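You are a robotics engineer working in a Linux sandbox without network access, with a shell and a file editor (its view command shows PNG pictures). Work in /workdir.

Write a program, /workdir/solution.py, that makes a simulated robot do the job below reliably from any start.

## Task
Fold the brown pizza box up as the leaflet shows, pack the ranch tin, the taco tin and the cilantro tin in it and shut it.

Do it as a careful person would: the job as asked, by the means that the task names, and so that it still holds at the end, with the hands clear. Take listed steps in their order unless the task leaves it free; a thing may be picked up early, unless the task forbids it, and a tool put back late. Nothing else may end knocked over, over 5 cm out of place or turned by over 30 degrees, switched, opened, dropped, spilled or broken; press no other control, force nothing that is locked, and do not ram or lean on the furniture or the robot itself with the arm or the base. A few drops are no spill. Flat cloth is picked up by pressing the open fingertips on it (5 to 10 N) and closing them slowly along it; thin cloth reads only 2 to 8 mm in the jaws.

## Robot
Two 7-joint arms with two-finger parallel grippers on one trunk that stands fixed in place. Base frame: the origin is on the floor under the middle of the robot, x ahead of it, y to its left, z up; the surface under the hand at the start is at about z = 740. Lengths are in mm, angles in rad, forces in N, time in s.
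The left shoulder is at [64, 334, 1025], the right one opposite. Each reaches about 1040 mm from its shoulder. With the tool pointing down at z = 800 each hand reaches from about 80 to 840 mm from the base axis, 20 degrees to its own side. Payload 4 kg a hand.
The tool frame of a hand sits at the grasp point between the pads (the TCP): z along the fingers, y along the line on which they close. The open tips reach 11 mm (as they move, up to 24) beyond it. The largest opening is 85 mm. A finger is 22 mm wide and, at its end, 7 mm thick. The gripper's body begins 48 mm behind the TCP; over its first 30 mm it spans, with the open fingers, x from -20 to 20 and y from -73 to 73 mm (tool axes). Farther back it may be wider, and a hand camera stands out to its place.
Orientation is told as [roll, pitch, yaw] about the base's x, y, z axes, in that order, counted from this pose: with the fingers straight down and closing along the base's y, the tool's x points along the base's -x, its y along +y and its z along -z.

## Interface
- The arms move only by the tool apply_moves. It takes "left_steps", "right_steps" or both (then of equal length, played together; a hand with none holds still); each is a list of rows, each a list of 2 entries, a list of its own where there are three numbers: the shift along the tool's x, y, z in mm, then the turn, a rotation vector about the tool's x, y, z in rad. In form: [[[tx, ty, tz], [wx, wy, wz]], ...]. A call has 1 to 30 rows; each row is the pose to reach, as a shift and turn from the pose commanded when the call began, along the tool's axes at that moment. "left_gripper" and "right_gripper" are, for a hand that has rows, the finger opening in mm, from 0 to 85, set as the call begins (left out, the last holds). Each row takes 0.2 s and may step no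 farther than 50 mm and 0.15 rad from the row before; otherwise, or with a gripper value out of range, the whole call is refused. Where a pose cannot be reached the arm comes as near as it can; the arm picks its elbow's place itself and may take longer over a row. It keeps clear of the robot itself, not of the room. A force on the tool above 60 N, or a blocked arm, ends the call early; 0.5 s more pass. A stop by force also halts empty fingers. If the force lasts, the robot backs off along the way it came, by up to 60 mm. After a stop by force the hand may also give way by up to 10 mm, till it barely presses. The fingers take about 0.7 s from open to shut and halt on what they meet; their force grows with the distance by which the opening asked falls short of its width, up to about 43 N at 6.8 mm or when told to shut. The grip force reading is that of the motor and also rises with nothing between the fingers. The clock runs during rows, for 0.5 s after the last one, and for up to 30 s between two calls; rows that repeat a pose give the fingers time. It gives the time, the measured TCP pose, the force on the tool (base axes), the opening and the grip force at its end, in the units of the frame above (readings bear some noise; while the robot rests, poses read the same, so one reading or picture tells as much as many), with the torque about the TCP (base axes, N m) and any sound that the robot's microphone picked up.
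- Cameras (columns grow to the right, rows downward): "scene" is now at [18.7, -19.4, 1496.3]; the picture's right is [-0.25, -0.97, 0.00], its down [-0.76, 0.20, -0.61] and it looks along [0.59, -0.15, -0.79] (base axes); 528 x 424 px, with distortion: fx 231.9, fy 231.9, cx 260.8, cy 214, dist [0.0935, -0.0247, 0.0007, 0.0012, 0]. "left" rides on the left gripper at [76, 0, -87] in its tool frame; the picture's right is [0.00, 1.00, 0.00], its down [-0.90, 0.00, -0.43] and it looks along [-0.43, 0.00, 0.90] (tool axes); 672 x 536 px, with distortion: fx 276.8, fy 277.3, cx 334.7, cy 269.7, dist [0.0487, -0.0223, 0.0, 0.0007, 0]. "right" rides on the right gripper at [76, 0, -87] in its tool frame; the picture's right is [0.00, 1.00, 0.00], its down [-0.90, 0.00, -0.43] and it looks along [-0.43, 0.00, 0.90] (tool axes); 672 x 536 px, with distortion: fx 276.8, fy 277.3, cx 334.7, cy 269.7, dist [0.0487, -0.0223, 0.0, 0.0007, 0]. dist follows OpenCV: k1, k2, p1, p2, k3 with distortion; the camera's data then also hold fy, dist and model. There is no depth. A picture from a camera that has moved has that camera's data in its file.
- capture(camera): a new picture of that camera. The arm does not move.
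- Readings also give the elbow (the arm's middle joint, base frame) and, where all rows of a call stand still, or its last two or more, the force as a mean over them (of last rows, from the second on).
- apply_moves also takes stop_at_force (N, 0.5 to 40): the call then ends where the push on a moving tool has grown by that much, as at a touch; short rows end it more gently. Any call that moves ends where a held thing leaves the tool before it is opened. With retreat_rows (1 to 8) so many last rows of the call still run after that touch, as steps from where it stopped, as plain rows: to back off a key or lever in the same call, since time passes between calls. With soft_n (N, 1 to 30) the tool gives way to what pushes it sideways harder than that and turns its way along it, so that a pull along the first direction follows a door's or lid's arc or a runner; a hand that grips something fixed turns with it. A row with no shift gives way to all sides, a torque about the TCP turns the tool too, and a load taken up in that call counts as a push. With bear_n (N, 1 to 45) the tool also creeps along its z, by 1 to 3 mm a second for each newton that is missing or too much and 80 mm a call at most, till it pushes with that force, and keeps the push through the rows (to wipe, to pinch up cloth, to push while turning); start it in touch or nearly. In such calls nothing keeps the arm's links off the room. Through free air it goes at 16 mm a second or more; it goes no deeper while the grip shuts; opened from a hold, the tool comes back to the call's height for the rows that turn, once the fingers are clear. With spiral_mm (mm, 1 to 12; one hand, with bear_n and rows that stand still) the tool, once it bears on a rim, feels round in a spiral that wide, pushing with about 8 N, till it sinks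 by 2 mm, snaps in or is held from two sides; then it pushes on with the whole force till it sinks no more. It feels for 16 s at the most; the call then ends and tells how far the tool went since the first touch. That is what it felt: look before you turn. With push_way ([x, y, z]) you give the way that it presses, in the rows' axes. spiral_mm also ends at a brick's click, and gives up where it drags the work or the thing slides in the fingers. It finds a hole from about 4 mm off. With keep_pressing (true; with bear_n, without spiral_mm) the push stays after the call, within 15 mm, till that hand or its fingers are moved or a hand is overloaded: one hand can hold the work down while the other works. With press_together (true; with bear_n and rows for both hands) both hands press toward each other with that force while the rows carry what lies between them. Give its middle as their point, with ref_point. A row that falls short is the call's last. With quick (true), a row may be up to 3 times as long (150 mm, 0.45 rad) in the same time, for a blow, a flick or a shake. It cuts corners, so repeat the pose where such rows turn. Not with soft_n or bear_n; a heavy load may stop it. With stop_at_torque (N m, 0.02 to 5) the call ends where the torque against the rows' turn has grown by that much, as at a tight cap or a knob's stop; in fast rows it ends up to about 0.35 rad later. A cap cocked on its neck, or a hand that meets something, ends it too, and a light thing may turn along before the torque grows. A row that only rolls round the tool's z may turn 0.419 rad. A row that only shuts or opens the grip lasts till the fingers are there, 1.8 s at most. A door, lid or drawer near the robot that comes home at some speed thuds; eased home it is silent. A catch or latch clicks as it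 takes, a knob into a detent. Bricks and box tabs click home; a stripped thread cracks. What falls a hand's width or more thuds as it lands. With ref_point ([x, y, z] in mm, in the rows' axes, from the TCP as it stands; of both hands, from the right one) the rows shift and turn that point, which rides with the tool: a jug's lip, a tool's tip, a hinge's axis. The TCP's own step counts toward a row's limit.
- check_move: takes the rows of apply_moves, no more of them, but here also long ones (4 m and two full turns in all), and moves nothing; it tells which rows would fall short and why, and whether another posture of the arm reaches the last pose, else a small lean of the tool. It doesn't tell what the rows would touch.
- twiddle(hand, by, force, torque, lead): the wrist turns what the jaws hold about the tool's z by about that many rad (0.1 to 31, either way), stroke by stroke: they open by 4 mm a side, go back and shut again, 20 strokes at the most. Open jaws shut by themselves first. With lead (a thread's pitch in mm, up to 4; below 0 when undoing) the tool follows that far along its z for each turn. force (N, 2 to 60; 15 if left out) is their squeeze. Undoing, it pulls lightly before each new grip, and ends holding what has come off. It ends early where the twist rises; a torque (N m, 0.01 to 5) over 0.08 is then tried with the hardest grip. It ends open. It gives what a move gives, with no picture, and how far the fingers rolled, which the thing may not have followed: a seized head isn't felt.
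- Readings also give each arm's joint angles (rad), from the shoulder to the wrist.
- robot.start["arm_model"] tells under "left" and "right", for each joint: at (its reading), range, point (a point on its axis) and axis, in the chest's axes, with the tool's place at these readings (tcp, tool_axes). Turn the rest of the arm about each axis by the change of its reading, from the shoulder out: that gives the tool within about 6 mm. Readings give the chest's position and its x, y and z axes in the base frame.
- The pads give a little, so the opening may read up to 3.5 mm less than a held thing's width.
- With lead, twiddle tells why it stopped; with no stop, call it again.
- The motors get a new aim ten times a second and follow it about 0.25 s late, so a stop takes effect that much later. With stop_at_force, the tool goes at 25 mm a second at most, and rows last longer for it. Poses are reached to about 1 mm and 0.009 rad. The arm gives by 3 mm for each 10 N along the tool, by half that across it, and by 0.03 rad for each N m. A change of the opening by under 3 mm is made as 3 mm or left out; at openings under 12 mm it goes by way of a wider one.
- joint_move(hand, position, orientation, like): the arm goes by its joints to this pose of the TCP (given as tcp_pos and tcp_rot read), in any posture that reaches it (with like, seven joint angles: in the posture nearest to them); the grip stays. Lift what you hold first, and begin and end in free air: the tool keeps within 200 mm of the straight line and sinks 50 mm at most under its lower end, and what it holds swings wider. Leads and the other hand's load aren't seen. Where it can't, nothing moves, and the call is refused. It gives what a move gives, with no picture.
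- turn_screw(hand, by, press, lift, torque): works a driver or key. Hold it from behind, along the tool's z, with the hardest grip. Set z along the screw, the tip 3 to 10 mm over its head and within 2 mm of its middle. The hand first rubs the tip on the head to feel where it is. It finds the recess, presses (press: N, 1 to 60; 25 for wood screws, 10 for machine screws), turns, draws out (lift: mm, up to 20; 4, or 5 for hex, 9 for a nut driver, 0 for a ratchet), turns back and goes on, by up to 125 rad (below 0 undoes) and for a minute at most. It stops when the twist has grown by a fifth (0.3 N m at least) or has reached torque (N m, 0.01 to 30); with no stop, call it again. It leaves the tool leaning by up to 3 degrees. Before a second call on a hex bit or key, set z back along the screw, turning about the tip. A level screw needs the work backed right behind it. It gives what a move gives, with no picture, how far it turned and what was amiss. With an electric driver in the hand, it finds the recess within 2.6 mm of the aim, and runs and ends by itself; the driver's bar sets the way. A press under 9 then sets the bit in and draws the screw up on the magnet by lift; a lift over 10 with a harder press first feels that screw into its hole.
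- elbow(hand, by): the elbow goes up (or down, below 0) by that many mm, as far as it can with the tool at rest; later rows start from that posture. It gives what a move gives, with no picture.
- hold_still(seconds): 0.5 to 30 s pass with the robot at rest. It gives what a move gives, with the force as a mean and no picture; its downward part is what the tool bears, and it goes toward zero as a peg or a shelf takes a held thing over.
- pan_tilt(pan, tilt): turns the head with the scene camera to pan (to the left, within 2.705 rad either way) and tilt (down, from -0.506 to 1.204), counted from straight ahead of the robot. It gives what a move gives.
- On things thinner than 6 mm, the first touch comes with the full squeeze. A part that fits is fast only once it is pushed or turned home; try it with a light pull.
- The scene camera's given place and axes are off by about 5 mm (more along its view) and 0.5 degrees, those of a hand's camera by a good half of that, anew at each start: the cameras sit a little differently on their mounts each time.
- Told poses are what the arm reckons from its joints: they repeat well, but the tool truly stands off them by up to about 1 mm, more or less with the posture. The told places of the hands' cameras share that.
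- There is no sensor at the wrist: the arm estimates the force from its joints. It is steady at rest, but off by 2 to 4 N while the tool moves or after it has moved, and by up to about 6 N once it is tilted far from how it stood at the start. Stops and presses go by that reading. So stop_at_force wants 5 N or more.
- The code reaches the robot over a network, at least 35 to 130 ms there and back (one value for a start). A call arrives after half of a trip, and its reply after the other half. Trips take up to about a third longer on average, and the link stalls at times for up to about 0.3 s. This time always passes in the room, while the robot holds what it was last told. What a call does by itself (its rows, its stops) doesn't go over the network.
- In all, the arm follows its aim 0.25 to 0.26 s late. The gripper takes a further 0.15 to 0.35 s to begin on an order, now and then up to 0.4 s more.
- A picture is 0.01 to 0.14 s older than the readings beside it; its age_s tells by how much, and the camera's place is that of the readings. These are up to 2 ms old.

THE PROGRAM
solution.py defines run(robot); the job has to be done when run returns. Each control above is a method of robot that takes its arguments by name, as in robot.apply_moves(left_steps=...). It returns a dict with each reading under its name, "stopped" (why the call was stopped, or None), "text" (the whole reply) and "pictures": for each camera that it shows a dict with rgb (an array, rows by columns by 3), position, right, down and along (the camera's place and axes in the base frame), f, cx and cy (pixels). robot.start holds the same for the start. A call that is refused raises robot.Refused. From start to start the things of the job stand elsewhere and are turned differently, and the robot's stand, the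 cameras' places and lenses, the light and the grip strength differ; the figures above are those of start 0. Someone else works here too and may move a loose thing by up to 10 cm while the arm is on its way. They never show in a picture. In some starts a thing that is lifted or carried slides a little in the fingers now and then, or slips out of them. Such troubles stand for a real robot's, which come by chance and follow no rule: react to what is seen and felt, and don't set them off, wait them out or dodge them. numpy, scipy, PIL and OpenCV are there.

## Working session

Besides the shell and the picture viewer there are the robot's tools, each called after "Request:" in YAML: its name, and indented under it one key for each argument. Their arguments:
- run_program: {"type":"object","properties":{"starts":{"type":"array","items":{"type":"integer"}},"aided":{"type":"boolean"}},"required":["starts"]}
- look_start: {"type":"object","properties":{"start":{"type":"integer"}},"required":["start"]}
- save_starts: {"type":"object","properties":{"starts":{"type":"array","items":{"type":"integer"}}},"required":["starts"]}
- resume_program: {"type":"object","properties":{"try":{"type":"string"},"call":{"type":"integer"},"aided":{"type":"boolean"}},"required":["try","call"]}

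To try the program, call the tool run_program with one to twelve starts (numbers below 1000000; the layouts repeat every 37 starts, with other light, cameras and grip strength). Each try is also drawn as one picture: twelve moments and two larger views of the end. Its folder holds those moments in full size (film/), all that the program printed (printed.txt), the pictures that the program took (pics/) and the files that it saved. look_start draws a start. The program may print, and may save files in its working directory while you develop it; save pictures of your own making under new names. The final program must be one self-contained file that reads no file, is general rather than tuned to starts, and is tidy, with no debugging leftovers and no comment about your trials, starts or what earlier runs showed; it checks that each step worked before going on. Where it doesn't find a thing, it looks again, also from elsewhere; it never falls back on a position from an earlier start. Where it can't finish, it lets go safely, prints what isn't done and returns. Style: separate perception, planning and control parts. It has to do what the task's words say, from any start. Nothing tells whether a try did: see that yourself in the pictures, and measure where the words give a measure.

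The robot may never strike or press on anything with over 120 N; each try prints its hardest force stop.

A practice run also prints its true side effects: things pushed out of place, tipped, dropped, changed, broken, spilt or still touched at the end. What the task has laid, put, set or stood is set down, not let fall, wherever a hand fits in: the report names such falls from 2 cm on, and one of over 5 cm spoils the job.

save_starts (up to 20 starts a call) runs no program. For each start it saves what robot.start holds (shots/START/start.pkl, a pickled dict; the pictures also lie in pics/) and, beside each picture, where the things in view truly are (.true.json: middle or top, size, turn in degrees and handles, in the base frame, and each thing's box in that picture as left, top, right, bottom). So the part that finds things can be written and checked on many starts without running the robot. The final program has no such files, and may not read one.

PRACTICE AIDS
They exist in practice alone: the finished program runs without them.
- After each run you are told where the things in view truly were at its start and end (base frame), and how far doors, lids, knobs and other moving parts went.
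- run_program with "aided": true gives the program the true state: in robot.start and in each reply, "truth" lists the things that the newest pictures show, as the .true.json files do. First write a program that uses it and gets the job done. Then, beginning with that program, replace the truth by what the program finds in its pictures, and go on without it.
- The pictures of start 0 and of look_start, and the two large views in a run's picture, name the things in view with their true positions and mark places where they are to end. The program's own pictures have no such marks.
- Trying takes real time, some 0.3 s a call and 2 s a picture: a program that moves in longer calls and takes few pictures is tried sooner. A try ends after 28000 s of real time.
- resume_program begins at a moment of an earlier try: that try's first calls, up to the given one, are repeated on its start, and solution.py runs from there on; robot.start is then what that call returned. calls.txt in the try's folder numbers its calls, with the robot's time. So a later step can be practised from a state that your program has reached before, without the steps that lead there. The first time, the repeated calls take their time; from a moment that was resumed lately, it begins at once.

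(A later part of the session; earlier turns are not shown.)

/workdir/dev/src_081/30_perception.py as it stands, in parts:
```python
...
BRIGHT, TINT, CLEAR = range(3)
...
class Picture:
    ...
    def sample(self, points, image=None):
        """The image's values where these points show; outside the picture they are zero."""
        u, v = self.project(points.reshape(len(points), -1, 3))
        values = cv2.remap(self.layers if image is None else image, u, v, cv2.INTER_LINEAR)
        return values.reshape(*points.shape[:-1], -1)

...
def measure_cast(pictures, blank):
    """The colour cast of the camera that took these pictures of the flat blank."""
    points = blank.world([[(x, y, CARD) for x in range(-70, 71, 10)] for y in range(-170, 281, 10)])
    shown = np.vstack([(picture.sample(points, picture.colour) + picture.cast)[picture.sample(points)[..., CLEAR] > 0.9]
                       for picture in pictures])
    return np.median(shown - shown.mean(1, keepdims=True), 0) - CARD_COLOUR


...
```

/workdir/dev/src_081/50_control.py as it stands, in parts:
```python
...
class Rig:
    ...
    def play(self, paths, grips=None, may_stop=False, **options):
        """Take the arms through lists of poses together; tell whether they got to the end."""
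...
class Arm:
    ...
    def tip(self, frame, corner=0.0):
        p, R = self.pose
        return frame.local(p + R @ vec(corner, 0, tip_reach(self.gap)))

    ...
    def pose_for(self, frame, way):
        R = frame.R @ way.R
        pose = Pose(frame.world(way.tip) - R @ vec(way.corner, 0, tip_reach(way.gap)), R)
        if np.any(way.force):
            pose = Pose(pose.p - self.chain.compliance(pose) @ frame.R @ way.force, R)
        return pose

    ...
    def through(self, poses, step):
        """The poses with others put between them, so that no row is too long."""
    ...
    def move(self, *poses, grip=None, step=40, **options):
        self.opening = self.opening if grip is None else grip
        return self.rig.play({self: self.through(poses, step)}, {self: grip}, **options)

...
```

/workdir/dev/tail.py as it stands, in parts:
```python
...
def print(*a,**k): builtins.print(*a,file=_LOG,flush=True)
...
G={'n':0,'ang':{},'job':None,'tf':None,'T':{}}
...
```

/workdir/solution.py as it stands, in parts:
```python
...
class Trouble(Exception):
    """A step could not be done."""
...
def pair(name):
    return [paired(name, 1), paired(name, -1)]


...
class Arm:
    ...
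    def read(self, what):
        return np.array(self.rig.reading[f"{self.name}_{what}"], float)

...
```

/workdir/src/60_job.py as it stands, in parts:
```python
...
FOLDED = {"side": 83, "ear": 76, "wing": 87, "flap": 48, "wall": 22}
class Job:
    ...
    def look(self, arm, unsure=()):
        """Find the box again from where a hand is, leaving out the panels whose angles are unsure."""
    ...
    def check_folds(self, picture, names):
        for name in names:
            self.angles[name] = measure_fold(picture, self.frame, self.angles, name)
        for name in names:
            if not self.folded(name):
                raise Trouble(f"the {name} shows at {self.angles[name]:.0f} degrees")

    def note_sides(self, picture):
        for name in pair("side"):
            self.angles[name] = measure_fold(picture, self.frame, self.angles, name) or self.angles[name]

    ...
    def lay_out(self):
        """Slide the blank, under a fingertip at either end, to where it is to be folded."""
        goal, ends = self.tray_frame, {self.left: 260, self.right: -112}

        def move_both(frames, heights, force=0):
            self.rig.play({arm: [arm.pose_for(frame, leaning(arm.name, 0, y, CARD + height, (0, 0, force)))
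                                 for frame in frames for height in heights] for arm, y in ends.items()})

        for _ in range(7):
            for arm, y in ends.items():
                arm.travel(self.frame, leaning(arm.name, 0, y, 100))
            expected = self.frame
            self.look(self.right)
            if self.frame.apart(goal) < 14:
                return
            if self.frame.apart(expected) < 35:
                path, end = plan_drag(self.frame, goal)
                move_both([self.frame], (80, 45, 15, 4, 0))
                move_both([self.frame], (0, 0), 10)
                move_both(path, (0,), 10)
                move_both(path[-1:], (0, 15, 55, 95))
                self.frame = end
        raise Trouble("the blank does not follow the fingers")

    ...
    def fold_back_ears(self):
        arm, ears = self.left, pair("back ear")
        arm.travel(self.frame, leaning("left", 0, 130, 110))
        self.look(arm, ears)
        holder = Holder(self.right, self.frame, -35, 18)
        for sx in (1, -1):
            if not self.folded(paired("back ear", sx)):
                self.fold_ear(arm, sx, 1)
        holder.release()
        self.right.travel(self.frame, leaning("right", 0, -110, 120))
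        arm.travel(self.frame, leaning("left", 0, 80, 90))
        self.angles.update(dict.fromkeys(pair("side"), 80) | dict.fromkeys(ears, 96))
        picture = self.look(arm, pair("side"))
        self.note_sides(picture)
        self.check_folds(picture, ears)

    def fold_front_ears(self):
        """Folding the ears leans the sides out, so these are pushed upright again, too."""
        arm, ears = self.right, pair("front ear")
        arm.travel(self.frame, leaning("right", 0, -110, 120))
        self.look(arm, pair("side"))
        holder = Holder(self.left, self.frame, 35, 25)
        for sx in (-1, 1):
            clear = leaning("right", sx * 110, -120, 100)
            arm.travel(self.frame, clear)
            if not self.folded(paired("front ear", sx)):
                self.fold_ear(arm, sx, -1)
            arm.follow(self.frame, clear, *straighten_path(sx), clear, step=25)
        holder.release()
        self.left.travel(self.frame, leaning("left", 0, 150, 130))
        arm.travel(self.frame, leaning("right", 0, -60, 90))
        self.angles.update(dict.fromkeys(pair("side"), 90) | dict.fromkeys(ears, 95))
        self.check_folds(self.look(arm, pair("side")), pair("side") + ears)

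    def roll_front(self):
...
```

```bash
cd /workdir && sed -n '/== 5 /,/== 6 /p' runs/081_start44/log.txt | cut -c1-200; grep -h "side=\|ear=" runs/07[69]_start*/log.txt runs/081_start*/log.txt | awk '{print}' | python3 -c "
import sys,re,collections
d=collections.defaultdict(list)
for l in sys.stdin:
    m=re.match(r'\s+(.*)=(-?\d+) true (\S+)',l)
    if m and m[3]!='None': d[m[1]].append((int(m[2]),float(m[3])))
import numpy as np
for k,v in d.items():
    v=np.array(v); e=v[:,0]-v[:,1]; print(k,len(v),'err',np.percentile(e,[0,5,50,95,100]).round(1),'meas',np.percentile(v[:,0],[0,5,50,95,100]),'true',np.percentile(v[:,1],[0,5,50,95,100]).round(1))
"
```

```text
== 5 folding the front ears call 88
89 172.1 travel<fold_front_ears R[0.2 -98.7 122.3] F[0 0 0] g0
90 0.0 look<look capture
    fit (505.1,-13.7,-2.6) err(1.6,0.6,-0.1) q0.72 s31
91 174.7 __init__<fold_front_ears L[-0.1 24.4 4.4] F[3 -5 23] g0
92 175.5 brace<__init__ L[-0.2 24.4 4.3] F[1 -2 21] g0
93 176.8 travel<fold_front_ears R[-110.6 -108.5 102.6] F[0 0 1] g0
94 183.2 fold_ear<fold_front_ears R[-80.5 -44.9 22.2] F[2 0 1] g0 Nfe=171
95 185.4 fold_ear<fold_front_ears R[-66.5 -117.3 85.1] F[1 -2 0] g0 Nfe=94
96 190.2 fold_front_ears R[-110.3 -109.1 102.8] F[1 -1 -2] g0 Ns=90
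97 192.6 travel<fold_front_ears R[108.8 -108.9 102.7] F[1 -1 0] g0
98 199.1 fold_ear<fold_front_ears R[78.8 -44.2 22.7] F[-1 -1 1] g0 Fs=74 Ffe=172
99 201.3 fold_ear<fold_front_ears R[64.4 -117.1 85.1] F[0 -1 1] g0 Ffe=95
100 206.3 fold_front_ears R[109.8 -108.7 104. ] F[1 0 0] g0 Fs=92
101 207.9 release<fold_front_ears L[-1.2 24.5 90. ] F[-1 -1 -1] g0
102 209.2 travel<fold_front_ears L[-0.3 139.4 132.6] F[0 -2 0] g0
103 210.4 travel<fold_front_ears R[-0.5 -48.8 93.1] F[0 0 1] g0
104 0.0 look<look capture
    fit (509.0,-14.0,-2.7) err(6.5,0.7,-0.1) q0.79 s25
    far side=99 true 91.9
    near side=82 true 90.3 MISMEASURED
    far front ear=95 true 95.0
    near front ear=86 true 94.3 MISMEASURED
Trouble with folding the front ears: the near side shows at 82 degrees.
105 212.1 rise<let_go R[-3.7 -48. 131.2] F[0 0 0] g0
== 5 folding the front ears call 105
106 213.2 travel<fold_front_ears R[0.2 -100. 122.6] F[3 -1 1] g0
107 0.0 look<look capture
    fit (502.9,-13.8,-2.6) err(0.4,0.9,-0.1) q0.73 s31
108 216.2 __init__<fold_front_ears L[-0.7 23.9 4.4] F[4 -5 22] g0
109 217.1 brace<__init__ L[-0.7 24. 4.3] F[1 -2 19] g0
110 219.0 travel<fold_front_ears R[-109.3 -109.8 102.5] F[1 -1 0] g0
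111 223.7 fold_front_ears R[-109.5 -109.6 102.7] F[-2 0 0] g0
112 226.0 travel<fold_front_ears R[109.8 -109.8 103.1] F[0 -1 0] g0
113 230.8 fold_front_ears R[110. -109.2 102.9] F[0 0 0] g0 box(500.7,-14.7,-3.2)
114 232.4 release<fold_front_ears L[-1.2 24.1 90.9] F[-1 -1 0] g0
115 233.7 travel<fold_front_ears L[0.1 138.9 133.6] F[0 -3 0] g0
116 235.7 travel<fold_front_ears R[1. -50.2 91.6] F[-1 0 -1] g0
117 0.0 look<look capture
    fit (502.7,-13.8,-3.1) err(2.0,0.9,0.1) q0.80 s26
    far side=94 true 91.9
    near side=88 true 90.3
    far front ear=91 true 95.0
    near front ear=88 true 94.3
== 6 rolling the front wall call 117
far side 89 err [-2.7 -2.1 -0.5  3.1  7.1] meas [80. 81. 90. 95. 99.] true [81.  81.4 91.3 92.  92.3]
near side 89 err [-73.9  -5.   -0.6   1.2   2.1] meas [ 0. 73. 89. 91. 92.] true [72.3 74.  89.7 90.7 91.6]
far back ear 22 err [-1.1  0.   1.1  2.2  2.5] meas [96. 97. 98. 99. 99.] true [96.5 96.6 96.8 97.1 97.3]
near back ear 22 err [-2.8 -2.  -0.5  8.8  9.6] meas [ 93.    95.    96.   104.65 106.  ] true [94.8 95.8 96.5 97.  97.2]
far front ear 23 err [-7.9 -7.1 -4.2 -1.8  0. ] meas [87. 88. 91. 93. 95.] true [94.4 94.6 95.  96.7 96.9]
near front ear 23 err [-8.9 -8.3 -6.5 -4.7 -4.6] meas [86. 86. 88. 90. 92.] true [93.5 93.9 94.7 95.2 96.7]
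```

```bash
cd /workdir && for d in runs/07[69]_start* runs/081_start*; do echo -n "${d##*/} "; sed -n '/== 5 /,/== 6 /p' $d/log.txt | grep -o "err([^)]*) q[^ ]* s[0-9]*\|side=[0-9]* true [0-9.]*" | tr '\n' ' '; echo; done; for d in runs/07[69]_start* runs/081_start*; do echo -n "${d##*/} "; grep -o "plan blank([^)]*)" $d/log.txt | tr '\n' ' '; sed -n '/== 2 /,/== 3 /p' $d/log.txt | grep -o "box([^)]*)" | tr '\n' ' '; grep -o -- "-> ([^)]*)" $d/log.txt; done
```

```text
076_start0 err(-1.9,0.3,-0.2) q0.72 s35 err(-1.9,0.1,-0.4) q0.77 s26 side=90 true 91.9 side=91 true 89.4 
076_start12 err(1.4,1.2,0.1) q0.79 s34 err(3.1,1.5,-0.1) q0.84 s27 side=95 true 91.4 side=86 true 90.3 
076_start16 err(-1.8,1.2,0.5) q0.74 s33 err(1.3,1.0,0.4) q0.80 s26 side=94 true 92.0 side=87 true 90.2 
076_start3 err(1.6,0.2,-0.0) q0.76 s33 err(2.7,0.3,0.2) q0.80 s26 side=95 true 91.9 side=86 true 89.9 
076_start5 err(3.1,1.5,-0.2) q0.78 s33 err(3.1,1.5,-0.2) q0.81 s25 side=94 true 91.9 side=87 true 90.4 
076_start8 err(-0.3,1.2,-0.2) q0.69 s32 err(-2.1,1.0,-0.2) q0.76 s26 side=89 true 91.6 side=91 true 90.1 
079_start17 err(0.4,0.9,0.1) q0.74 s33 err(2.5,1.0,-0.3) q0.77 s25 side=96 true 91.9 side=85 true 90.4 
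079_start19 err(1.5,0.9,-0.7) q0.74 s32 err(2.2,1.1,-0.5) q0.81 s25 side=93 true 91.6 side=87 true 89.8 
079_start21 err(2.1,1.1,-0.2) q0.77 s32 err(2.3,0.7,-0.1) q0.79 s26 side=93 true 91.6 side=87 true 89.4 
079_start26 err(-0.4,1.8,0.2) q0.70 s34 err(-0.0,1.9,0.1) q0.76 s26 side=91 true 92.0 side=92 true 91.2 
079_start30 err(0.4,1.0,-0.8) q0.71 s34 err(-1.0,1.4,-0.7) q0.76 s27 side=89 true 91.7 side=91 true 89.8 
079_start33 err(-2.3,-0.3,0.3) q0.71 s35 err(-2.1,-0.6,0.1) q0.72 s25 side=90 true 91.9 side=92 true 89.9 
081_start38 err(2.3,1.3,-0.0) q0.72 s32 err(3.0,1.8,0.0) q0.80 s26 side=95 true 92.0 side=85 true 89.8 
081_start41 err(-2.2,1.9,-0.1) q0.70 s34 err(-2.0,2.7,0.0) q0.73 s25 side=90 true 91.9 side=91 true 89.9 
081_start43 err(-1.1,0.4,-0.1) q0.74 s35 err(-2.1,0.9,-0.1) q0.76 s26 side=90 true 91.9 side=91 true 89.9 
081_start44 err(1.6,0.6,-0.1) q0.72 s31 err(6.5,0.7,-0.1) q0.79 s25 side=99 true 91.9 side=82 true 90.3 err(0.4,0.9,-0.1) q0.73 s31 err(2.0,0.9,0.1) q0.80 s26 side=94 true 91.9 side=88 true 90.3 
081_start46 err(-0.4,0.5,0.1) q0.71 s34 err(-0.7,0.4,0.0) q0.76 s26 side=90 true 91.9 side=91 true 90.3 
081_start47 err(1.6,0.1,0.1) q0.76 s33 err(2.8,0.5,-0.1) q0.79 s25 side=95 true 91.9 side=85 true 90.1 
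081_start48 err(-0.3,2.3,-0.1) q0.71 s33 err(-1.1,2.5,0.1) q0.77 s26 side=90 true 91.9 side=92 true 90.4 
081_start51 err(2.2,2.0,-0.1) q0.70 s29 err(2.7,3.0,-0.1) q0.79 s24 side=94 true 91.9 side=88 true 91.6 
081_start52 err(0.5,1.4,0.1) q0.77 s33 err(1.7,1.5,0.3) q0.82 s25 side=93 true 91.9 side=87 true 90.1 
081_start55 err(-1.3,0.7,0.1) q0.73 s34 err(-1.2,0.6,-0.1) q0.79 s27 side=90 true 91.9 side=91 true 90.2 
076_start0 plan blank(545.6,-118.7,28.2) box(507.2,-42.5,7.5) box(501.8,-28.8,1.0) -> (500.0,-30.0,0.0)
076_start12 plan blank(658.1,-63.2,7.5) box(522.9,-1.9,1.0) box(495.7,6.7,0.0) -> (500.0,5.7,0.0)
076_start16 plan blank(627.2,-25.7,24.4) box(541.1,-15.2,9.0) box(520.0,-9.5,4.3) box(511.6,-10.2,2.0) box(504.6,-10.2,0.7) -> (500.0,-9.2,0.0)
076_start3 plan blank(611.4,-44.2,-24.7) box(564.1,-31.2,-13.0) box(548.4,-30.5,-5.7) box(542.3,-30.3,-2.5) -> (538.8,-30.0,0.0)
076_start5 plan blank(654.5,-80.0,0.1) box(583.6,-27.8,-0.7) -> (585.7,-30.0,0.0)
076_start8 plan blank(416.4,-11.8,22.6) box(420.9,-10.1,9.0) box(429.3,-9.5,3.9) box(433.9,-10.1,1.6) -> (436.4,-8.5,0.0)
079_start17 plan blank(615.7,-32.9,-7.4) box(517.5,15.2,-4.0) box(499.3,15.9,-0.8) -> (500.0,17.3,0.0)
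079_start19 plan blank(649.7,47.5,22.4) box(554.5,-21.5,10.7) box(518.0,-31.1,4.8) box(509.1,-30.8,3.0) box(503.1,-30.8,1.7) -> (500.0,-30.0,0.0)
079_start21 plan blank(568.2,34.7,33.8) box(528.7,32.6,10.2) box(510.8,38.2,2.3) box(502.1,38.9,0.9) -> (500.0,39.7,0.0)
079_start26 plan blank(568.8,-20.2,-7.7) box(508.7,-24.5,-3.7) box(501.3,-25.5,-1.9) -> (500.0,-23.2,0.0)
079_start30 plan blank(538.5,-68.4,31.1) box(504.8,-36.2,9.0) box(497.3,-29.9,2.7) -> (500.0,-28.3,0.0)
079_start33 plan blank(547.7,-44.5,-1.3) box(516.8,-25.9,-0.3) -> (521.5,-30.0,0.0)
081_start38 plan blank(617.1,-46.5,-8.5) box(543.9,3.9,-2.3) box(535.6,0.8,0.1) -> (537.6,3.4,0.0)
081_start41 plan blank(602.2,-25.3,-16.7) box(523.9,13.7,-7.1) box(506.5,14.5,-3.9) box(504.1,14.7,-2.4) -> (500.0,16.9,0.0)
081_start43 plan blank(506.9,14.3,-14.8) box(509.4,7.4,-3.5) box(502.1,6.8,-1.0) -> (500.0,8.1,0.0)
081_start44 plan blank(628.4,-57.9,-14.3) box(527.5,-16.6,-6.5) box(503.6,-12.8,-2.7) -> (500.0,-13.0,0.0)
081_start46 plan blank(455.6,30.4,23.2) box(479.9,15.5,10.8) box(488.6,14.6,5.1) box(496.2,13.8,1.7) -> (500.0,15.5,0.0)
081_start47 plan blank(649.2,-63.8,15.6) box(565.8,-36.1,4.2) box(545.1,-29.4,0.9) -> (544.9,-30.0,0.0)
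081_start48 plan blank(577.4,18.5,7.2) box(503.3,-28.2,0.7) -> (500.0,-23.7,0.0)
081_start51 plan blank(574.5,-39.3,-26.4) box(535.8,-35.9,-17.5) box(521.2,-33.5,-11.3) box(512.5,-32.3,-7.2) box(506.8,-32.2,-4.3) box(503.6,-32.1,-2.7) -> (500.0,-30.0,0.0)
081_start52 plan blank(604.7,-13.1,9.8) box(516.1,-32.3,3.1) box(504.1,-31.6,1.1) -> (500.0,-30.0,0.0)
081_start55 plan blank(532.4,-85.1,-0.9) box(497.2,-19.6,-1.2) box(500.2,-34.9,0.3) -> (500.0,-30.0,0.0)
```

```bash
cd /workdir; ls runs/081_start44 runs/081_start44/film; cat runs/081_start44/printed.txt
```

```text
runs/081_start44:
calls.txt
film
film.png
fits.jsonl
log.txt
pics
printed.txt
solution.py
state_0_0.json
state_10_205.json
state_11_221.json
state_12_244.json
state_13_266.json
state_14_293.json
state_15_296.json
state_1_0.json
state_2_20.json
state_3_37.json
state_4_74.json
state_5_105.json
state_5_88.json
state_6_117.json
state_7_141.json
state_8_145.json
state_9_166.json

runs/081_start44/film:
00_0s.png
01_40s.png
02_64s.png
03_92s.png
04_117s.png
05_152s.png
06_199s.png
07_249s.png
08_312s.png
09_408s.png
10_517s.png
11_632s.png
```

View /workdir/start0/pics/000_scene.png

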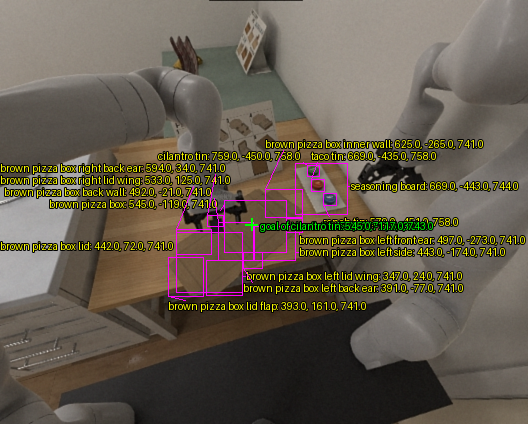

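```bash
cd /workdir && python3 - <<'E'
import re
def sub(f,a,b):
    s=open(f).read(); assert s.count(a)==1,(f,a,s.count(a)); open(f,'w').write(s.replace(a,b))
J='src/60_job.py'
sub(J,"        for _ in range(7):\n            for arm, y in ends.items():","        for _ in range(14):\n            for arm, y in ends.items():")
sub(J,"""        self.check_folds(self.look(arm, pair("side")), pair("side") + ears)
""","""        picture = self.look(arm, pair("side"))
        self.note_sides(picture)
        self.check_folds(picture, ears)
        # An error in the box's place adds to one side's angle what it takes from the other's.
        if np.mean([self.angles[name] for name in pair("side")]) < FOLDED["side"] + 3:
            raise Trouble("the sides still lean out")
""")
sub('src/30_perception.py',"""    shown = np.vstack([(picture.sample(points, picture.colour) + picture.cast)[picture.sample(points)[..., CLEAR] > 0.9]
                       for picture in pictures])
""","""    colours = np.array([picture.sample(points, picture.colour) + picture.cast for picture in pictures])
    shown = colours[np.array([picture.sample(points)[..., CLEAR] > 0.9 for picture in pictures])]
""")
import glob
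fs=sorted(glob.glob('src/*.py'))
for f in fs:
    s=open(f).read().strip('\n')+'\n'
    if f!=fs[-1]: s+='\n\n'
    open(f,'w').write(s)
E
./build; awk 'length>120{print FILENAME": "FNR": "length}' solution.py; python3 -m pyflakes solution.py; python3 -m pycodestyle --max-line-length=120 solution.py | head; python3 - <<'E'
import ast,re,collections
s=open('/workdir/solution.py').read()
t=ast.parse(s)
names=set()
for n in ast.walk(t):
    if isinstance(n,(ast.FunctionDef,ast.ClassDef)): names.add(n.name)
for n in t.body:
    if isinstance(n,ast.Assign):
        for x in ast.walk(n.targets[0]):
            if isinstance(x,ast.Name): names.add(x.id)
for m in re.findall(r'self\.(\w+)',s): names.add(m)
print([n for n in names if len(re.findall(r'\b'+n+r'\b',s))<2])
E
```

```text
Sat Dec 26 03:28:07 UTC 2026
[]
python3.13: No module named pyflakes
python3.13: No module named pycodestyle
```

```bash
cd /workdir && cat > dev/x_slip.py <<'E'
# dev only: open the fingers once during a carry, to exercise the recovery
import zlib
_carry=Job.carry
STAGES=[(1,1.0),(2,0.15),(2,0.3),(2,0.5),(2,0.7),(2,1.0),(3,0.3),(3,0.45),(3,0.8),(4,0.5),(4,1.0),(2,0.85)]
def carry(self,name,frame,*ways):
    if 'when' not in G:
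        h=zlib.crc32(np.round(self.rig.robot.start['left_tcp_pos']).tobytes()+np.round(self.first_seen['taco']).tobytes())
        st=STAGES[h%len(STAGES)]; G['when']=(4*((h//97)%3)+st[0],st[1]); G['c']=0
    G['c']+=1
    if G['c']==G['when'][0]:
        arm=self.right; poses=arm.through([arm.pose_for(frame,w) for w in ways],10)
        k=max(1,round(len(poses)*G['when'][1])); arm.move(*poses[:k][::-3][::-1],may_stop=True)
        print('INJECT',name,G['when'],arm.tip(self.frame))
        self.rig.play({arm:[arm.aim]*4},{arm:60},may_stop=True); self.rig.play({arm:[arm.aim]*4},{arm:44},may_stop=True)
    _carry(self,name,frame,*ways)
Job.carry=carry
E
X=dev/x_slip.py ./build dev; rm -rf dev/src_082; cp -r src dev/src_082
```

```text
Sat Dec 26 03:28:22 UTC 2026
```

Request:
run_program:
  starts: [57,59,60,62,64,65,66,68,71,72,39,50]
  aided: true

```text
start 57: the program ran to its end; ended at 575 s after 305 calls; force stops 0; side effects: none; picture: runs/082_start57/film.png
truly, at the start (base frame, mm): brown pizza box middle [603.0, -50.0, 741.0], turned 5.0 degrees; ranch tin middle [485.0, -367.0, 758.0], turned -104.0 degrees; brown pizza box inside top [603.0, -48.0, 743.0], turned 5.0 degrees; taco tin middle [576.0, -365.0, 758.0], turned -97.0 degrees; cilantro tin middle [663.0, -395.0, 758.0], turned -90.0 degrees; brown pizza box left back ear middle [477.0, 50.0, 741.0], turned to 0.0 degrees (shut 90.0, open 0.0); brown pizza box left side middle [487.0, -61.0, 741.0], turned to 0.0 degrees (shut 90.0, open 0.0); brown pizza box left lid wing middle [477.0, 160.0, 741.0], turned to 0.0 degrees (shut 90.0, open 0.0); seasoning board middle [575.0, -373.0, 744.0], turned -99.0 degrees; brown pizza box left front ear middle [498.0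, -173.0, 741.0], turned to -0.0 degrees (shut 90.0, open 0.0); brown pizza box back wall middle [593.0, 61.0, 741.0], turned to -0.0 degrees (shut 90.0, open 0.0); brown pizza box lid middle [583.0, 166.0, 741.0], turned to 0.0 degrees (shut 90.0, open 0.0); brown pizza box front wall middle [613.0, -161.0, 741.0], turned to -0.0 degrees (shut 90.0, open 0.0); brown pizza box inner wall middle [618.0, -216.0, 741.0], turned to -0.0 degrees (shut 90.0, open 0.0); brown pizza box wall top middle [616.0, -189.0, 741.0], turned to -0.0 degrees (shut 90.0, open 0.0); brown pizza box lid flap middle [574.0, 267.0, 741.0], turned to 0.0 degrees (shut 90.0, open 0.0)
truly, at the end (base frame, mm): brown pizza box middle [495.0, -77.0, 741.0], turned -2.0 degrees; brown pizza box wall top middle [493.0, -160.0, 791.0], turned to 88.3 degrees (shut 90.0, open 0.0); brown pizza box front wall middle [493.0, -164.0, 766.0], turned to 89.4 degrees (shut 90.0, open 0.0); brown pizza box inner wall middle [493.0, -156.0, 767.0], turned to 90.9 degrees (shut 90.0, open 0.0); brown pizza box lid flap middle [493.0, -152.0, 767.0], turned to 86.5 degrees (shut 90.0, open 0.0); brown pizza box lid middle [495.0, -70.0, 789.0], turned to 93.3 degrees (shut 90.0, open 0.0); brown pizza box left lid wing middle [410.0, -70.0, 770.0], turned to 96.4 degrees (shut 90.0, open 0.0); brown pizza box right lid wing middle [580.0, -75.0, 770.0], turned to 96.5 degrees (shut 90.0, open 0.0); brown pizza box left side middle [403.0, -74.0, 766.0], turned to 89.4 degrees (shut 90.0, open 0.0); brown pizza box right side middle [586.0, -79.0, 766.0], turned to 91.3 degrees (shut 90.0, open 0.0); brown pizza box back wall middle [497.0, 11.0, 766.0], turned to 87.8 degrees (shut 90.0, open 0.0); brown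 pizza box right back ear middle [561.0, 3.0, 765.0], turned to 93.7 degrees (shut 90.0, open 0.0); brown pizza box left back ear middle [433.0, 7.0, 766.0], turned to 92.3 degrees (shut 90.0, open 0.0); seasoning board middle [575.0, -373.0, 744.0], turned -99.0 degrees
truly, parts that move: brown pizza box left back ear turns from 90 (shut) to 0 (open) degrees: 0 at the start, -54.9 to 171.9 on the way, 92.3 at the end; brown pizza box left side turns from 90 (shut) to 0 (open) degrees: 0 at the start, -0.1 to 153.8 on the way, 89.4 at the end; brown pizza box left lid wing turns from 90 (shut) to 0 (open) degrees: 0 at the start, 0 to 166.1 on the way, 96.4 at the end; brown pizza box left front ear turns from 90 (shut) to 0 (open) degrees: -0 at the start, -54.9 to 171.6 on the way, 89.6 at the end; brown pizza box back wall turns from 90 (shut) to 0 (open) degrees: -0 at the start, -0.2 to 90.7 on the way, 87.8 at the end; brown pizza box lid turns from 90 (shut) to 0 (open) degrees: 0 at the start, -1.1 to 93.3 on the way, 93.3 at the end; brown pizza box front wall turns from 90 (shut) to 0 (open) degrees: -0 at the start, -0 to 90.7 on the way, 89.4 at the end; brown pizza box inner wall turns from 90 (shut) to 0 (open) degrees: -0 at the start, -1.5 to 108.5 on the way, 90.9 at the end

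start 59: the program ran to its end; ended at 615 s after 311 calls; force stops 0; side effects: none; picture: runs/082_start59/film.png
truly, at the start (base frame, mm): brown pizza box middle [635.0, 3.0, 741.0], turned 7.0 degrees; ranch tin middle [856.0, -358.0, 758.0], turned 67.0 degrees; brown pizza box inside top [635.0, 5.0, 743.0], turned 7.0 degrees; taco tin middle [766.0, -345.0, 758.0], turned 74.0 degrees; cilantro tin middle [685.0, -302.0, 758.0], turned 81.0 degrees; brown pizza box left back ear middle [507.0, 99.0, 741.0], turned to 0.0 degrees (shut 90.0, open 0.0); brown pizza box left side middle [520.0, -11.0, 741.0], turned to 0.0 degrees (shut 90.0, open 0.0); brown pizza box left lid wing middle [503.0, 209.0, 741.0], turned to 0.0 degrees (shut 90.0, open 0.0); brown pizza box back wall middle [622.0, 114.0, 741.0], turned to -0.0 degrees (shut 90.0, open 0.0); brown pizza box lid middle [609.0, 219.0, 741.0], turned to 0.0 degrees (shut 90.0, open 0.0); brown pizza box left front ear middle [534.0, -123.0, 741.0], turned to -0.0 degrees (shut 90.0, open 0.0); brown pizza box front wall middle [649.0, -107.0, 741.0], turned to -0.0 degrees (shut 90.0, open 0.0); seasoning board middle [768.0, -337.0, 744.0], turned 72.0 degrees; brown pizza box lid flap middle [597.0, 319.0, 741.0], turned to 0.0 degrees (shut 90.0, open 0.0); brown pizza box inner wall middle [655.0, -162.0, 741.0], turned to 0.0 degrees (shut 90.0, open 0.0); brown pizza box right back ear middle [737.0, 127.0, 741.0], turned to 0.0 degrees (shut 90.0, open 0.0)
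truly, at the end (base frame, mm): brown pizza box middle [530.0, -80.0, 741.0], turned -1.0 degrees; brown pizza box wall top middle [528.0, -164.0, 791.0], turned to 89.5 degrees (shut 90.0, open 0.0); brown pizza box front wall middle [528.0, -167.0, 766.0], turned to 89.4 degrees (shut 90.0, open 0.0); brown pizza box inner wall middle [528.0, -160.0, 766.0], turned to 89.7 degrees (shut 90.0, open 0.0); brown pizza box lid flap middle [529.0, -156.0, 764.0], turned to 85.7 degrees (shut 90.0, open 0.0); brown pizza box lid middle [530.0, -74.0, 787.0], turned to 94.1 degrees (shut 90.0, open 0.0); brown pizza box left lid wing middle [445.0, -75.0, 768.0], turned to 96.8 degrees (shut 90.0, open 0.0); brown pizza box right lid wing middle [615.0, -78.0, 768.0], turned to 96.8 degrees (shut 90.0, open 0.0); brown pizza box left side middle [439.0, -79.0, 766.0], turned to 90.1 degrees (shut 90.0, open 0.0); brown pizza box right side middle [621.0, -82.0, 766.0], turned to 91.3 degrees (shut 90.0, open 0.0); brown pizza box back wall middle [532.0, 7.0, 766.0], turned to 88.1 degrees (shut 90.0, open 0.0); brown pizza box left back ear middle [468.0, 2.0, 766.0], turned to 94.6 degrees (shut 90.0, open 0.0); brown pizza box right back ear middle [595.0, -1.0, 765.0], turned to 95.6 degrees (shut 90.0, open 0.0); seasoning board middle [766.0, -340.0, 744.0], turned 71.0 degrees
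truly, parts that move: brown pizza box left back ear turns from 90 (shut) to 0 (open) degrees: 0 at the start, -60.6 to 172 on the way, 94.6 at the end; brown pizza box left side turns from 90 (shut) to 0 (open) degrees: 0 at the start, 0 to 155.4 on the way, 90.1 at the end; brown pizza box left lid wing turns from 90 (shut) to 0 (open) degrees: 0 at the start, -0.3 to 166.7 on the way, 96.8 at the end; brown pizza box back wall turns from 90 (shut) to 0 (open) degrees: -0 at the start, -0.2 to 90.7 on the way, 88.1 at the end; brown pizza box lid turns from 90 (shut) to 0 (open) degrees: 0 at the start, -1.4 to 94.1 on the way, 94.1 at the end; brown pizza box left front ear turns from 90 (shut) to 0 (open) degrees: -0 at the start, -60.7 to 169.4 on the way, 89.6 at the end; brown pizza box front wall turns from 90 (shut) to 0 (open) degrees: -0 at the start, -0 to 90.8 on the way, 89.4 at the end; brown pizza box lid flap turns from 90 (shut) to 0 (open) degrees: 0 at the start, 0 to 113.6 on the way, 85.7 at the end

start 60: the program ran to its end; ended at 606 s after 322 calls; force stops 0; side effects: none; picture: runs/082_start60/film.png
truly, at the start (base frame, mm): brown pizza box middle [462.0, 31.0, 741.0], turned -13.0 degrees; ranch tin middle [684.0, -308.0, 758.0], turned 81.0 degrees; brown pizza box inside top [462.0, 33.0, 743.0], turned -13.0 degrees; taco tin middle [593.0, -318.0, 758.0], turned 88.0 degrees; cilantro tin middle [504.0, -295.0, 758.0], turned 95.0 degrees; brown pizza box back wall middle [486.0, 140.0, 741.0], turned to -0.0 degrees (shut 90.0, open 0.0); seasoning board middle [593.0, -310.0, 744.0], turned 86.0 degrees; brown pizza box left side middle [348.0, 57.0, 741.0], turned to 0.0 degrees (shut 90.0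, open 0.0); brown pizza box left back ear middle [373.0, 165.0, 741.0], turned to 0.0 degrees (shut 90.0, open 0.0); brown pizza box right side middle [575.0, 6.0, 741.0], turned to 0.0 degrees (shut 90.0, open 0.0); brown pizza box right back ear middle [599.0, 114.0, 741.0], turned to 0.0 degrees (shut 90.0, open 0.0); brown pizza box front wall middle [437.0, -77.0, 741.0], turned to -0.0 degrees (shut 90.0, open 0.0); brown pizza box lid middle [510.0, 243.0, 741.0], turned to 0.0 degrees (shut 90.0, open 0.0); brown pizza box wall top middle [431.0, -104.0, 741.0], turned to -0.0 degrees (shut 90.0, open 0.0); brown pizza box left front ear middle [324.0, -53.0, 741.0], turned to -0.0 degrees (shut 90.0, open 0.0); brown pizza box right front ear middle [550.0, -104.0, 741.0], turned to -0.0 degrees (shut 90.0, open 0.0)
truly, at the end (base frame, mm): brown pizza box middle [497.0, -74.0, 741.0], turned -1.0 degrees; brown pizza box wall top middle [496.0, -158.0, 791.0], turned to 89.3 degrees (shut 90.0, open 0.0); brown pizza box front wall middle [496.0, -161.0, 766.0], turned to 89.4 degrees (shut 90.0, open 0.0); brown pizza box inner wall middle [496.0, -154.0, 766.0], turned to 89.8 degrees (shut 90.0, open 0.0); brown pizza box lid flap middle [496.0, -150.0, 764.0], turned to 85.5 degrees (shut 90.0, open 0.0); brown pizza box lid middle [497.0, -68.0, 787.0], turned to 94.2 degrees (shut 90.0, open 0.0); brown pizza box left lid wing middle [413.0, -69.0, 769.0], turned to 97.9 degrees (shut 90.0, open 0.0); brown pizza box right lid wing middle [581.0, -71.0, 769.0], turned to 98.4 degrees (shut 90.0, open 0.0); brown pizza box back wall middle [498.0, 13.0, 766.0], turned to 87.9 degrees (shut 90.0, open 0.0); brown pizza box left side middle [406.0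, -73.0, 766.0], turned to 89.9 degrees (shut 90.0, open 0.0); brown pizza box right side middle [588.0, -76.0, 766.0], turned to 90.7 degrees (shut 90.0, open 0.0); brown pizza box left back ear middle [434.0, 8.0, 766.0], turned to 92.7 degrees (shut 90.0, open 0.0); brown pizza box right back ear middle [562.0, 6.0, 766.0], turned to 93.1 degrees (shut 90.0, open 0.0); seasoning board middle [601.0, -307.0, 744.0], turned 85.0 degrees; pizza box leaflet middle [848.0, 41.0, 873.0], turned -93.0 degrees
truly, parts that move: brown pizza box back wall turns from 90 (shut) to 0 (open) degrees: -0 at the start, -0.1 to 90.7 on the way, 87.9 at the end; brown pizza box left side turns from 90 (shut) to 0 (open) degrees: 0 at the start, 0 to 154.9 on the way, 89.9 at the end; brown pizza box left back ear turns from 90 (shut) to 0 (open) degrees: 0 at the start, -59.5 to 172 on the way, 92.7 at the end; brown pizza box right side turns from 90 (shut) to 0 (open) degrees: 0 at the start, 0 to 156.4 on the way, 90.7 at the end; brown pizza box right back ear turns from 90 (shut) to 0 (open) degrees: 0 at the start, -64.4 to 172 on the way, 93.1 at the end; brown pizza box front wall turns from 90 (shut) to 0 (open) degrees: -0 at the start, -0 to 90.7 on the way, 89.4 at the end; brown pizza box lid turns from 90 (shut) to 0 (open) degrees: 0 at the start, -1.2 to 94.2 on the way, 94.2 at the end; brown pizza box wall top turns from 90 (shut) to 0 (open) degrees: -0 at the start, -0 to 98.4 on the way, 89.3 at the end

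start 62: the program ran to its end; ended at 501 s after 269 calls; force stops 1, the hardest at 61 N; side effects: taco tin was let fall 3 cm into its place; picture: runs/082_start62/film.png
truly, at the start (base frame, mm): brown pizza box middle [502.0, -14.0, 741.0], turned 19.0 degrees; ranch tin middle [724.0, -273.0, 758.0], turned 98.0 degrees; brown pizza box inside top [502.0, -13.0, 743.0], turned 19.0 degrees; taco tin middle [639.0, -308.0, 758.0], turned 105.0 degrees; cilantro tin middle [548.0, -313.0, 758.0], turned 112.0 degrees; brown pizza box left back ear middle [357.0, 54.0, 741.0], turned to 0.0 degrees (shut 90.0, open 0.0); brown pizza box left side middle [392.0, -51.0, 741.0], turned to 0.0 degrees (shut 90.0, open 0.0); brown pizza box back wall middle [467.0, 91.0, 741.0], turned to -0.0 degrees (shut 90.0, open 0.0); brown pizza box left lid wing middle [332.0, 161.0, 741.0], turned to 0.0 degrees (shut 90.0, open 0.0); brown pizza box lid middle [433.0, 192.0, 741.0], turned to -0.0 degrees (shut 90.0, open 0.0); brown pizza box left front ear middle [428.0, -158.0, 741.0], turned to -0.0 degrees (shut 90.0, open 0.0); brown pizza box front wall middle [538.0, -120.0, 741.0], turned to -0.0 degrees (shut 90.0, open 0.0); brown pizza box right back ear middle [577.0, 128.0, 741.0], turned to 0.0 degrees (shut 90.0, open 0.0); seasoning board middle [638.0, -300.0, 744.0], turned 103.0 degrees; brown pizza box right side middle [613.0, 23.0, 741.0], turned to 0.0 degrees (shut 90.0, open 0.0); brown pizza box wall top middle [547.0, -146.0, 741.0], turned to -0.0 degrees (shut 90.0, open 0.0)
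truly, at the end (base frame, mm): brown pizza box middle [500.0, -66.0, 741.0], turned 0.0 degrees; ranch tin middle [542.0, -83.0, 753.0], turned 157.0 degrees; brown pizza box inside top [500.0, -64.0, 743.0], turned 0.0 degrees; taco tin middle [481.0, -132.0, 769.0], turned 179.0 degrees; cilantro tin middle [548.0, -313.0, 758.0], turned 112.0 degrees; brown pizza box wall top middle [499.0, -149.0, 790.0], turned to 93.1 degrees (shut 90.0, open 0.0); brown pizza box inner wall middle [499.0, -145.0, 766.0], turned to 86.1 degrees (shut 90.0, open 0.0); brown pizza box front wall middle [499.0, -152.0, 766.0], turned to 89.4 degrees (shut 90.0, open 0.0); brown pizza box lid flap middle [501.0, 196.0, 878.0], turned to 63.3 degrees (shut 90.0, open 0.0); brown pizza box left side middle [408.0, -65.0, 766.0], turned to 89.9 degrees (shut 90.0, open 0.0); brown pizza box right side middle [591.0, -66.0, 766.0], turned to 91.4 degrees (shut 90.0, open 0.0); brown pizza box left back ear middle [436.0, 15.0, 766.0], turned to 96.2 degrees (shut 90.0, open 0.0); brown pizza box right back ear middle [564.0, 14.0, 765.0], turned to 96.2 degrees (shut 90.0, open 0.0); brown pizza box back wall middle [500.0, 42.0, 754.0], turned to 31.5 degrees (shut 90.0, open 0.0); brown pizza box lid middle [501.0, 131.0, 812.0], turned to 2.2 degrees (shut 90.0, open 0.0); brown pizza box left lid wing middle [416.0, 123.0, 830.0], turned to 96.3 degrees (shut 90.0, open 0.0)
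truly, parts that move: brown pizza box left back ear turns from 90 (shut) to 0 (open) degrees: 0 at the start, -60.9 to 172 on the way, 96.2 at the end; brown pizza box left side turns from 90 (shut) to 0 (open) degrees: 0 at the start, 0 to 155.5 on the way, 89.9 at the end; brown pizza box back wall turns from 90 (shut) to 0 (open) degrees: -0 at the start, -0.2 to 32.4 on the way, 31.5 at the end; brown pizza box left lid wing turns from 90 (shut) to 0 (open) degrees: 0 at the start, 0 to 166.1 on the way, 96.3 at the end; brown pizza box lid turns from 90 (shut) to 0 (open) degrees: -0 at the start, -1.2 to 16.2 on the way, 2.2 at the end; brown pizza box left front ear turns from 90 (shut) to 0 (open) degrees: -0 at the start, -60.9 to 171.8 on the way, 89.6 at the end; brown pizza box front wall turns from 90 (shut) to 0 (open) degrees: -0 at the start, -0 to 90.7 on the way, 89.4 at the end; brown pizza box right back ear turns from 90 (shut) to 0 (open) degrees: 0 at the start, -69.1 to 172 on the way, 96.2 at the end

start 64: the program ran to its end; ended at 585 s after 311 calls; force stops 0; side effects: none; picture: runs/082_start64/film.png
truly, at the start (base frame, mm): brown pizza box middle [569.0, -5.0, 741.0], turned 3.0 degrees; ranch tin middle [605.0, -331.0, 758.0], turned -112.0 degrees; brown pizza box inside top [569.0, -4.0, 743.0], turned 3.0 degrees; taco tin middle [696.0, -341.0, 758.0], turned -105.0 degrees; cilantro tin middle [778.0, -383.0, 758.0], turned -98.0 degrees; brown pizza box back wall middle [564.0, 106.0, 741.0], turned to -0.0 degrees (shut 90.0, open 0.0); brown pizza box left back ear middle [448.0, 100.0, 741.0], turned to 0.0 degrees (shut 90.0, open 0.0); brown pizza box lid middle [558.0, 212.0, 741.0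], turned to 0.0 degrees (shut 90.0, open 0.0); brown pizza box left side middle [453.0, -11.0, 741.0], turned to 0.0 degrees (shut 90.0, open 0.0); brown pizza box right back ear middle [679.0, 111.0, 741.0], turned to 0.0 degrees (shut 90.0, open 0.0); brown pizza box left lid wing middle [452.0, 210.0, 741.0], turned to 0.0 degrees (shut 90.0, open 0.0); brown pizza box right side middle [685.0, 0.0, 741.0], turned to 0.0 degrees (shut 90.0, open 0.0); brown pizza box right lid wing middle [664.0, 220.0, 741.0], turned to 0.0 degrees (shut 90.0, open 0.0); brown pizza box front wall middle [574.0, -117.0, 741.0], turned to -0.0 degrees (shut 90.0, open 0.0); brown pizza box left front ear middle [458.0, -123.0, 741.0], turned to -0.0 degrees (shut 90.0, open 0.0); brown pizza box lid flap middle [554.0, 313.0, 741.0], turned to 0.0 degrees (shut 90.0, open 0.0)
truly, at the end (base frame, mm): brown pizza box middle [493.0, -78.0, 741.0], turned -1.0 degrees; brown pizza box wall top middle [492.0, -162.0, 790.0], turned to 90.8 degrees (shut 90.0, open 0.0); brown pizza box front wall middle [492.0, -165.0, 766.0], turned to 89.4 degrees (shut 90.0, open 0.0); brown pizza box lid flap middle [492.0, -154.0, 769.0], turned to 87.1 degrees (shut 90.0, open 0.0); brown pizza box inner wall middle [492.0, -158.0, 766.0], turned to 88.4 degrees (shut 90.0, open 0.0); brown pizza box lid middle [494.0, -72.0, 790.0], turned to 92.7 degrees (shut 90.0, open 0.0); brown pizza box left lid wing middle [409.0, -73.0, 771.0], turned to 96.1 degrees (shut 90.0, open 0.0); brown pizza box right lid wing middle [579.0, -76.0, 771.0], turned to 95.2 degrees (shut 90.0, open 0.0); brown pizza box left side middle [402.0, -77.0, 766.0], turned to 89.6 degrees (shut 90.0, open 0.0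); brown pizza box right side middle [584.0, -79.0, 766.0], turned to 91.3 degrees (shut 90.0, open 0.0); brown pizza box back wall middle [495.0, 9.0, 766.0], turned to 87.9 degrees (shut 90.0, open 0.0); brown pizza box left back ear middle [430.0, 4.0, 766.0], turned to 93.5 degrees (shut 90.0, open 0.0); brown pizza box right back ear middle [558.0, 2.0, 765.0], turned to 94.8 degrees (shut 90.0, open 0.0); seasoning board middle [694.0, -349.0, 744.0], turned -107.0 degrees
truly, parts that move: brown pizza box back wall turns from 90 (shut) to 0 (open) degrees: -0 at the start, -0.2 to 90.7 on the way, 87.9 at the end; brown pizza box left back ear turns from 90 (shut) to 0 (open) degrees: 0 at the start, -59.3 to 170 on the way, 93.5 at the end; brown pizza box lid turns from 90 (shut) to 0 (open) degrees: 0 at the start, -1.4 to 92.7 on the way, 92.7 at the end; brown pizza box left side turns from 90 (shut) to 0 (open) degrees: 0 at the start, 0 to 154.8 on the way, 89.6 at the end; brown pizza box right back ear turns from 90 (shut) to 0 (open) degrees: 0 at the start, -68.2 to 172 on the way, 94.8 at the end; brown pizza box left lid wing turns from 90 (shut) to 0 (open) degrees: 0 at the start, 0 to 165.8 on the way, 96.1 at the end; brown pizza box right side turns from 90 (shut) to 0 (open) degrees: 0 at the start, 0 to 157.8 on the way, 91.3 at the end; brown pizza box right lid wing turns from 90 (shut) to 0 (open) degrees: 0 at the start, 0 to 164.6 on the way, 95.2 at the end

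start 65: the program ran to its end; ended at 604 s after 321 calls; force stops 0; side effects: none; picture: runs/082_start65/film.png
truly, at the start (base frame, mm): brown pizza box middle [553.0, -45.0, 741.0], turned -4.0 degrees; ranch tin middle [706.0, -326.0, 758.0], turned 107.0 degrees; brown pizza box inside top [553.0, -43.0, 743.0], turned -4.0 degrees; taco tin middle [629.0, -375.0, 758.0], turned 114.0 degrees; cilantro tin middle [540.0, -394.0, 758.0], turned 121.0 degrees; brown pizza box back wall middle [560.0, 66.0, 741.0], turned to -0.0 degrees (shut 90.0, open 0.0); brown pizza box left side middle [437.0, -37.0, 741.0], turned to 0.0 degrees (shut 90.0, open 0.0); brown pizza box left back ear middle [444.0, 73.0, 741.0], turned to 0.0 degrees (shut 90.0, open 0.0); seasoning board middle [626.0, -367.0, 744.0], turned 112.0 degrees; brown pizza box right side middle [669.0, -52.0, 741.0], turned to 0.0 degrees (shut 90.0, open 0.0); brown pizza box inner wall middle [542.0, -211.0, 741.0], turned to 0.0 degrees (shut 90.0, open 0.0); brown pizza box right back ear middle [676.0, 58.0, 741.0], turned to 0.0 degrees (shut 90.0, open 0.0); brown pizza box front wall middle [546.0, -156.0, 741.0], turned to -0.0 degrees (shut 90.0, open 0.0); brown pizza box wall top middle [544.0, -184.0, 741.0], turned to -0.0 degrees (shut 90.0, open 0.0); brown pizza box lid middle [567.0, 172.0, 741.0], turned to 0.0 degrees (shut 90.0, open 0.0); brown pizza box left front ear middle [430.0, -149.0, 741.0], turned to -0.0 degrees (shut 90.0, open 0.0)
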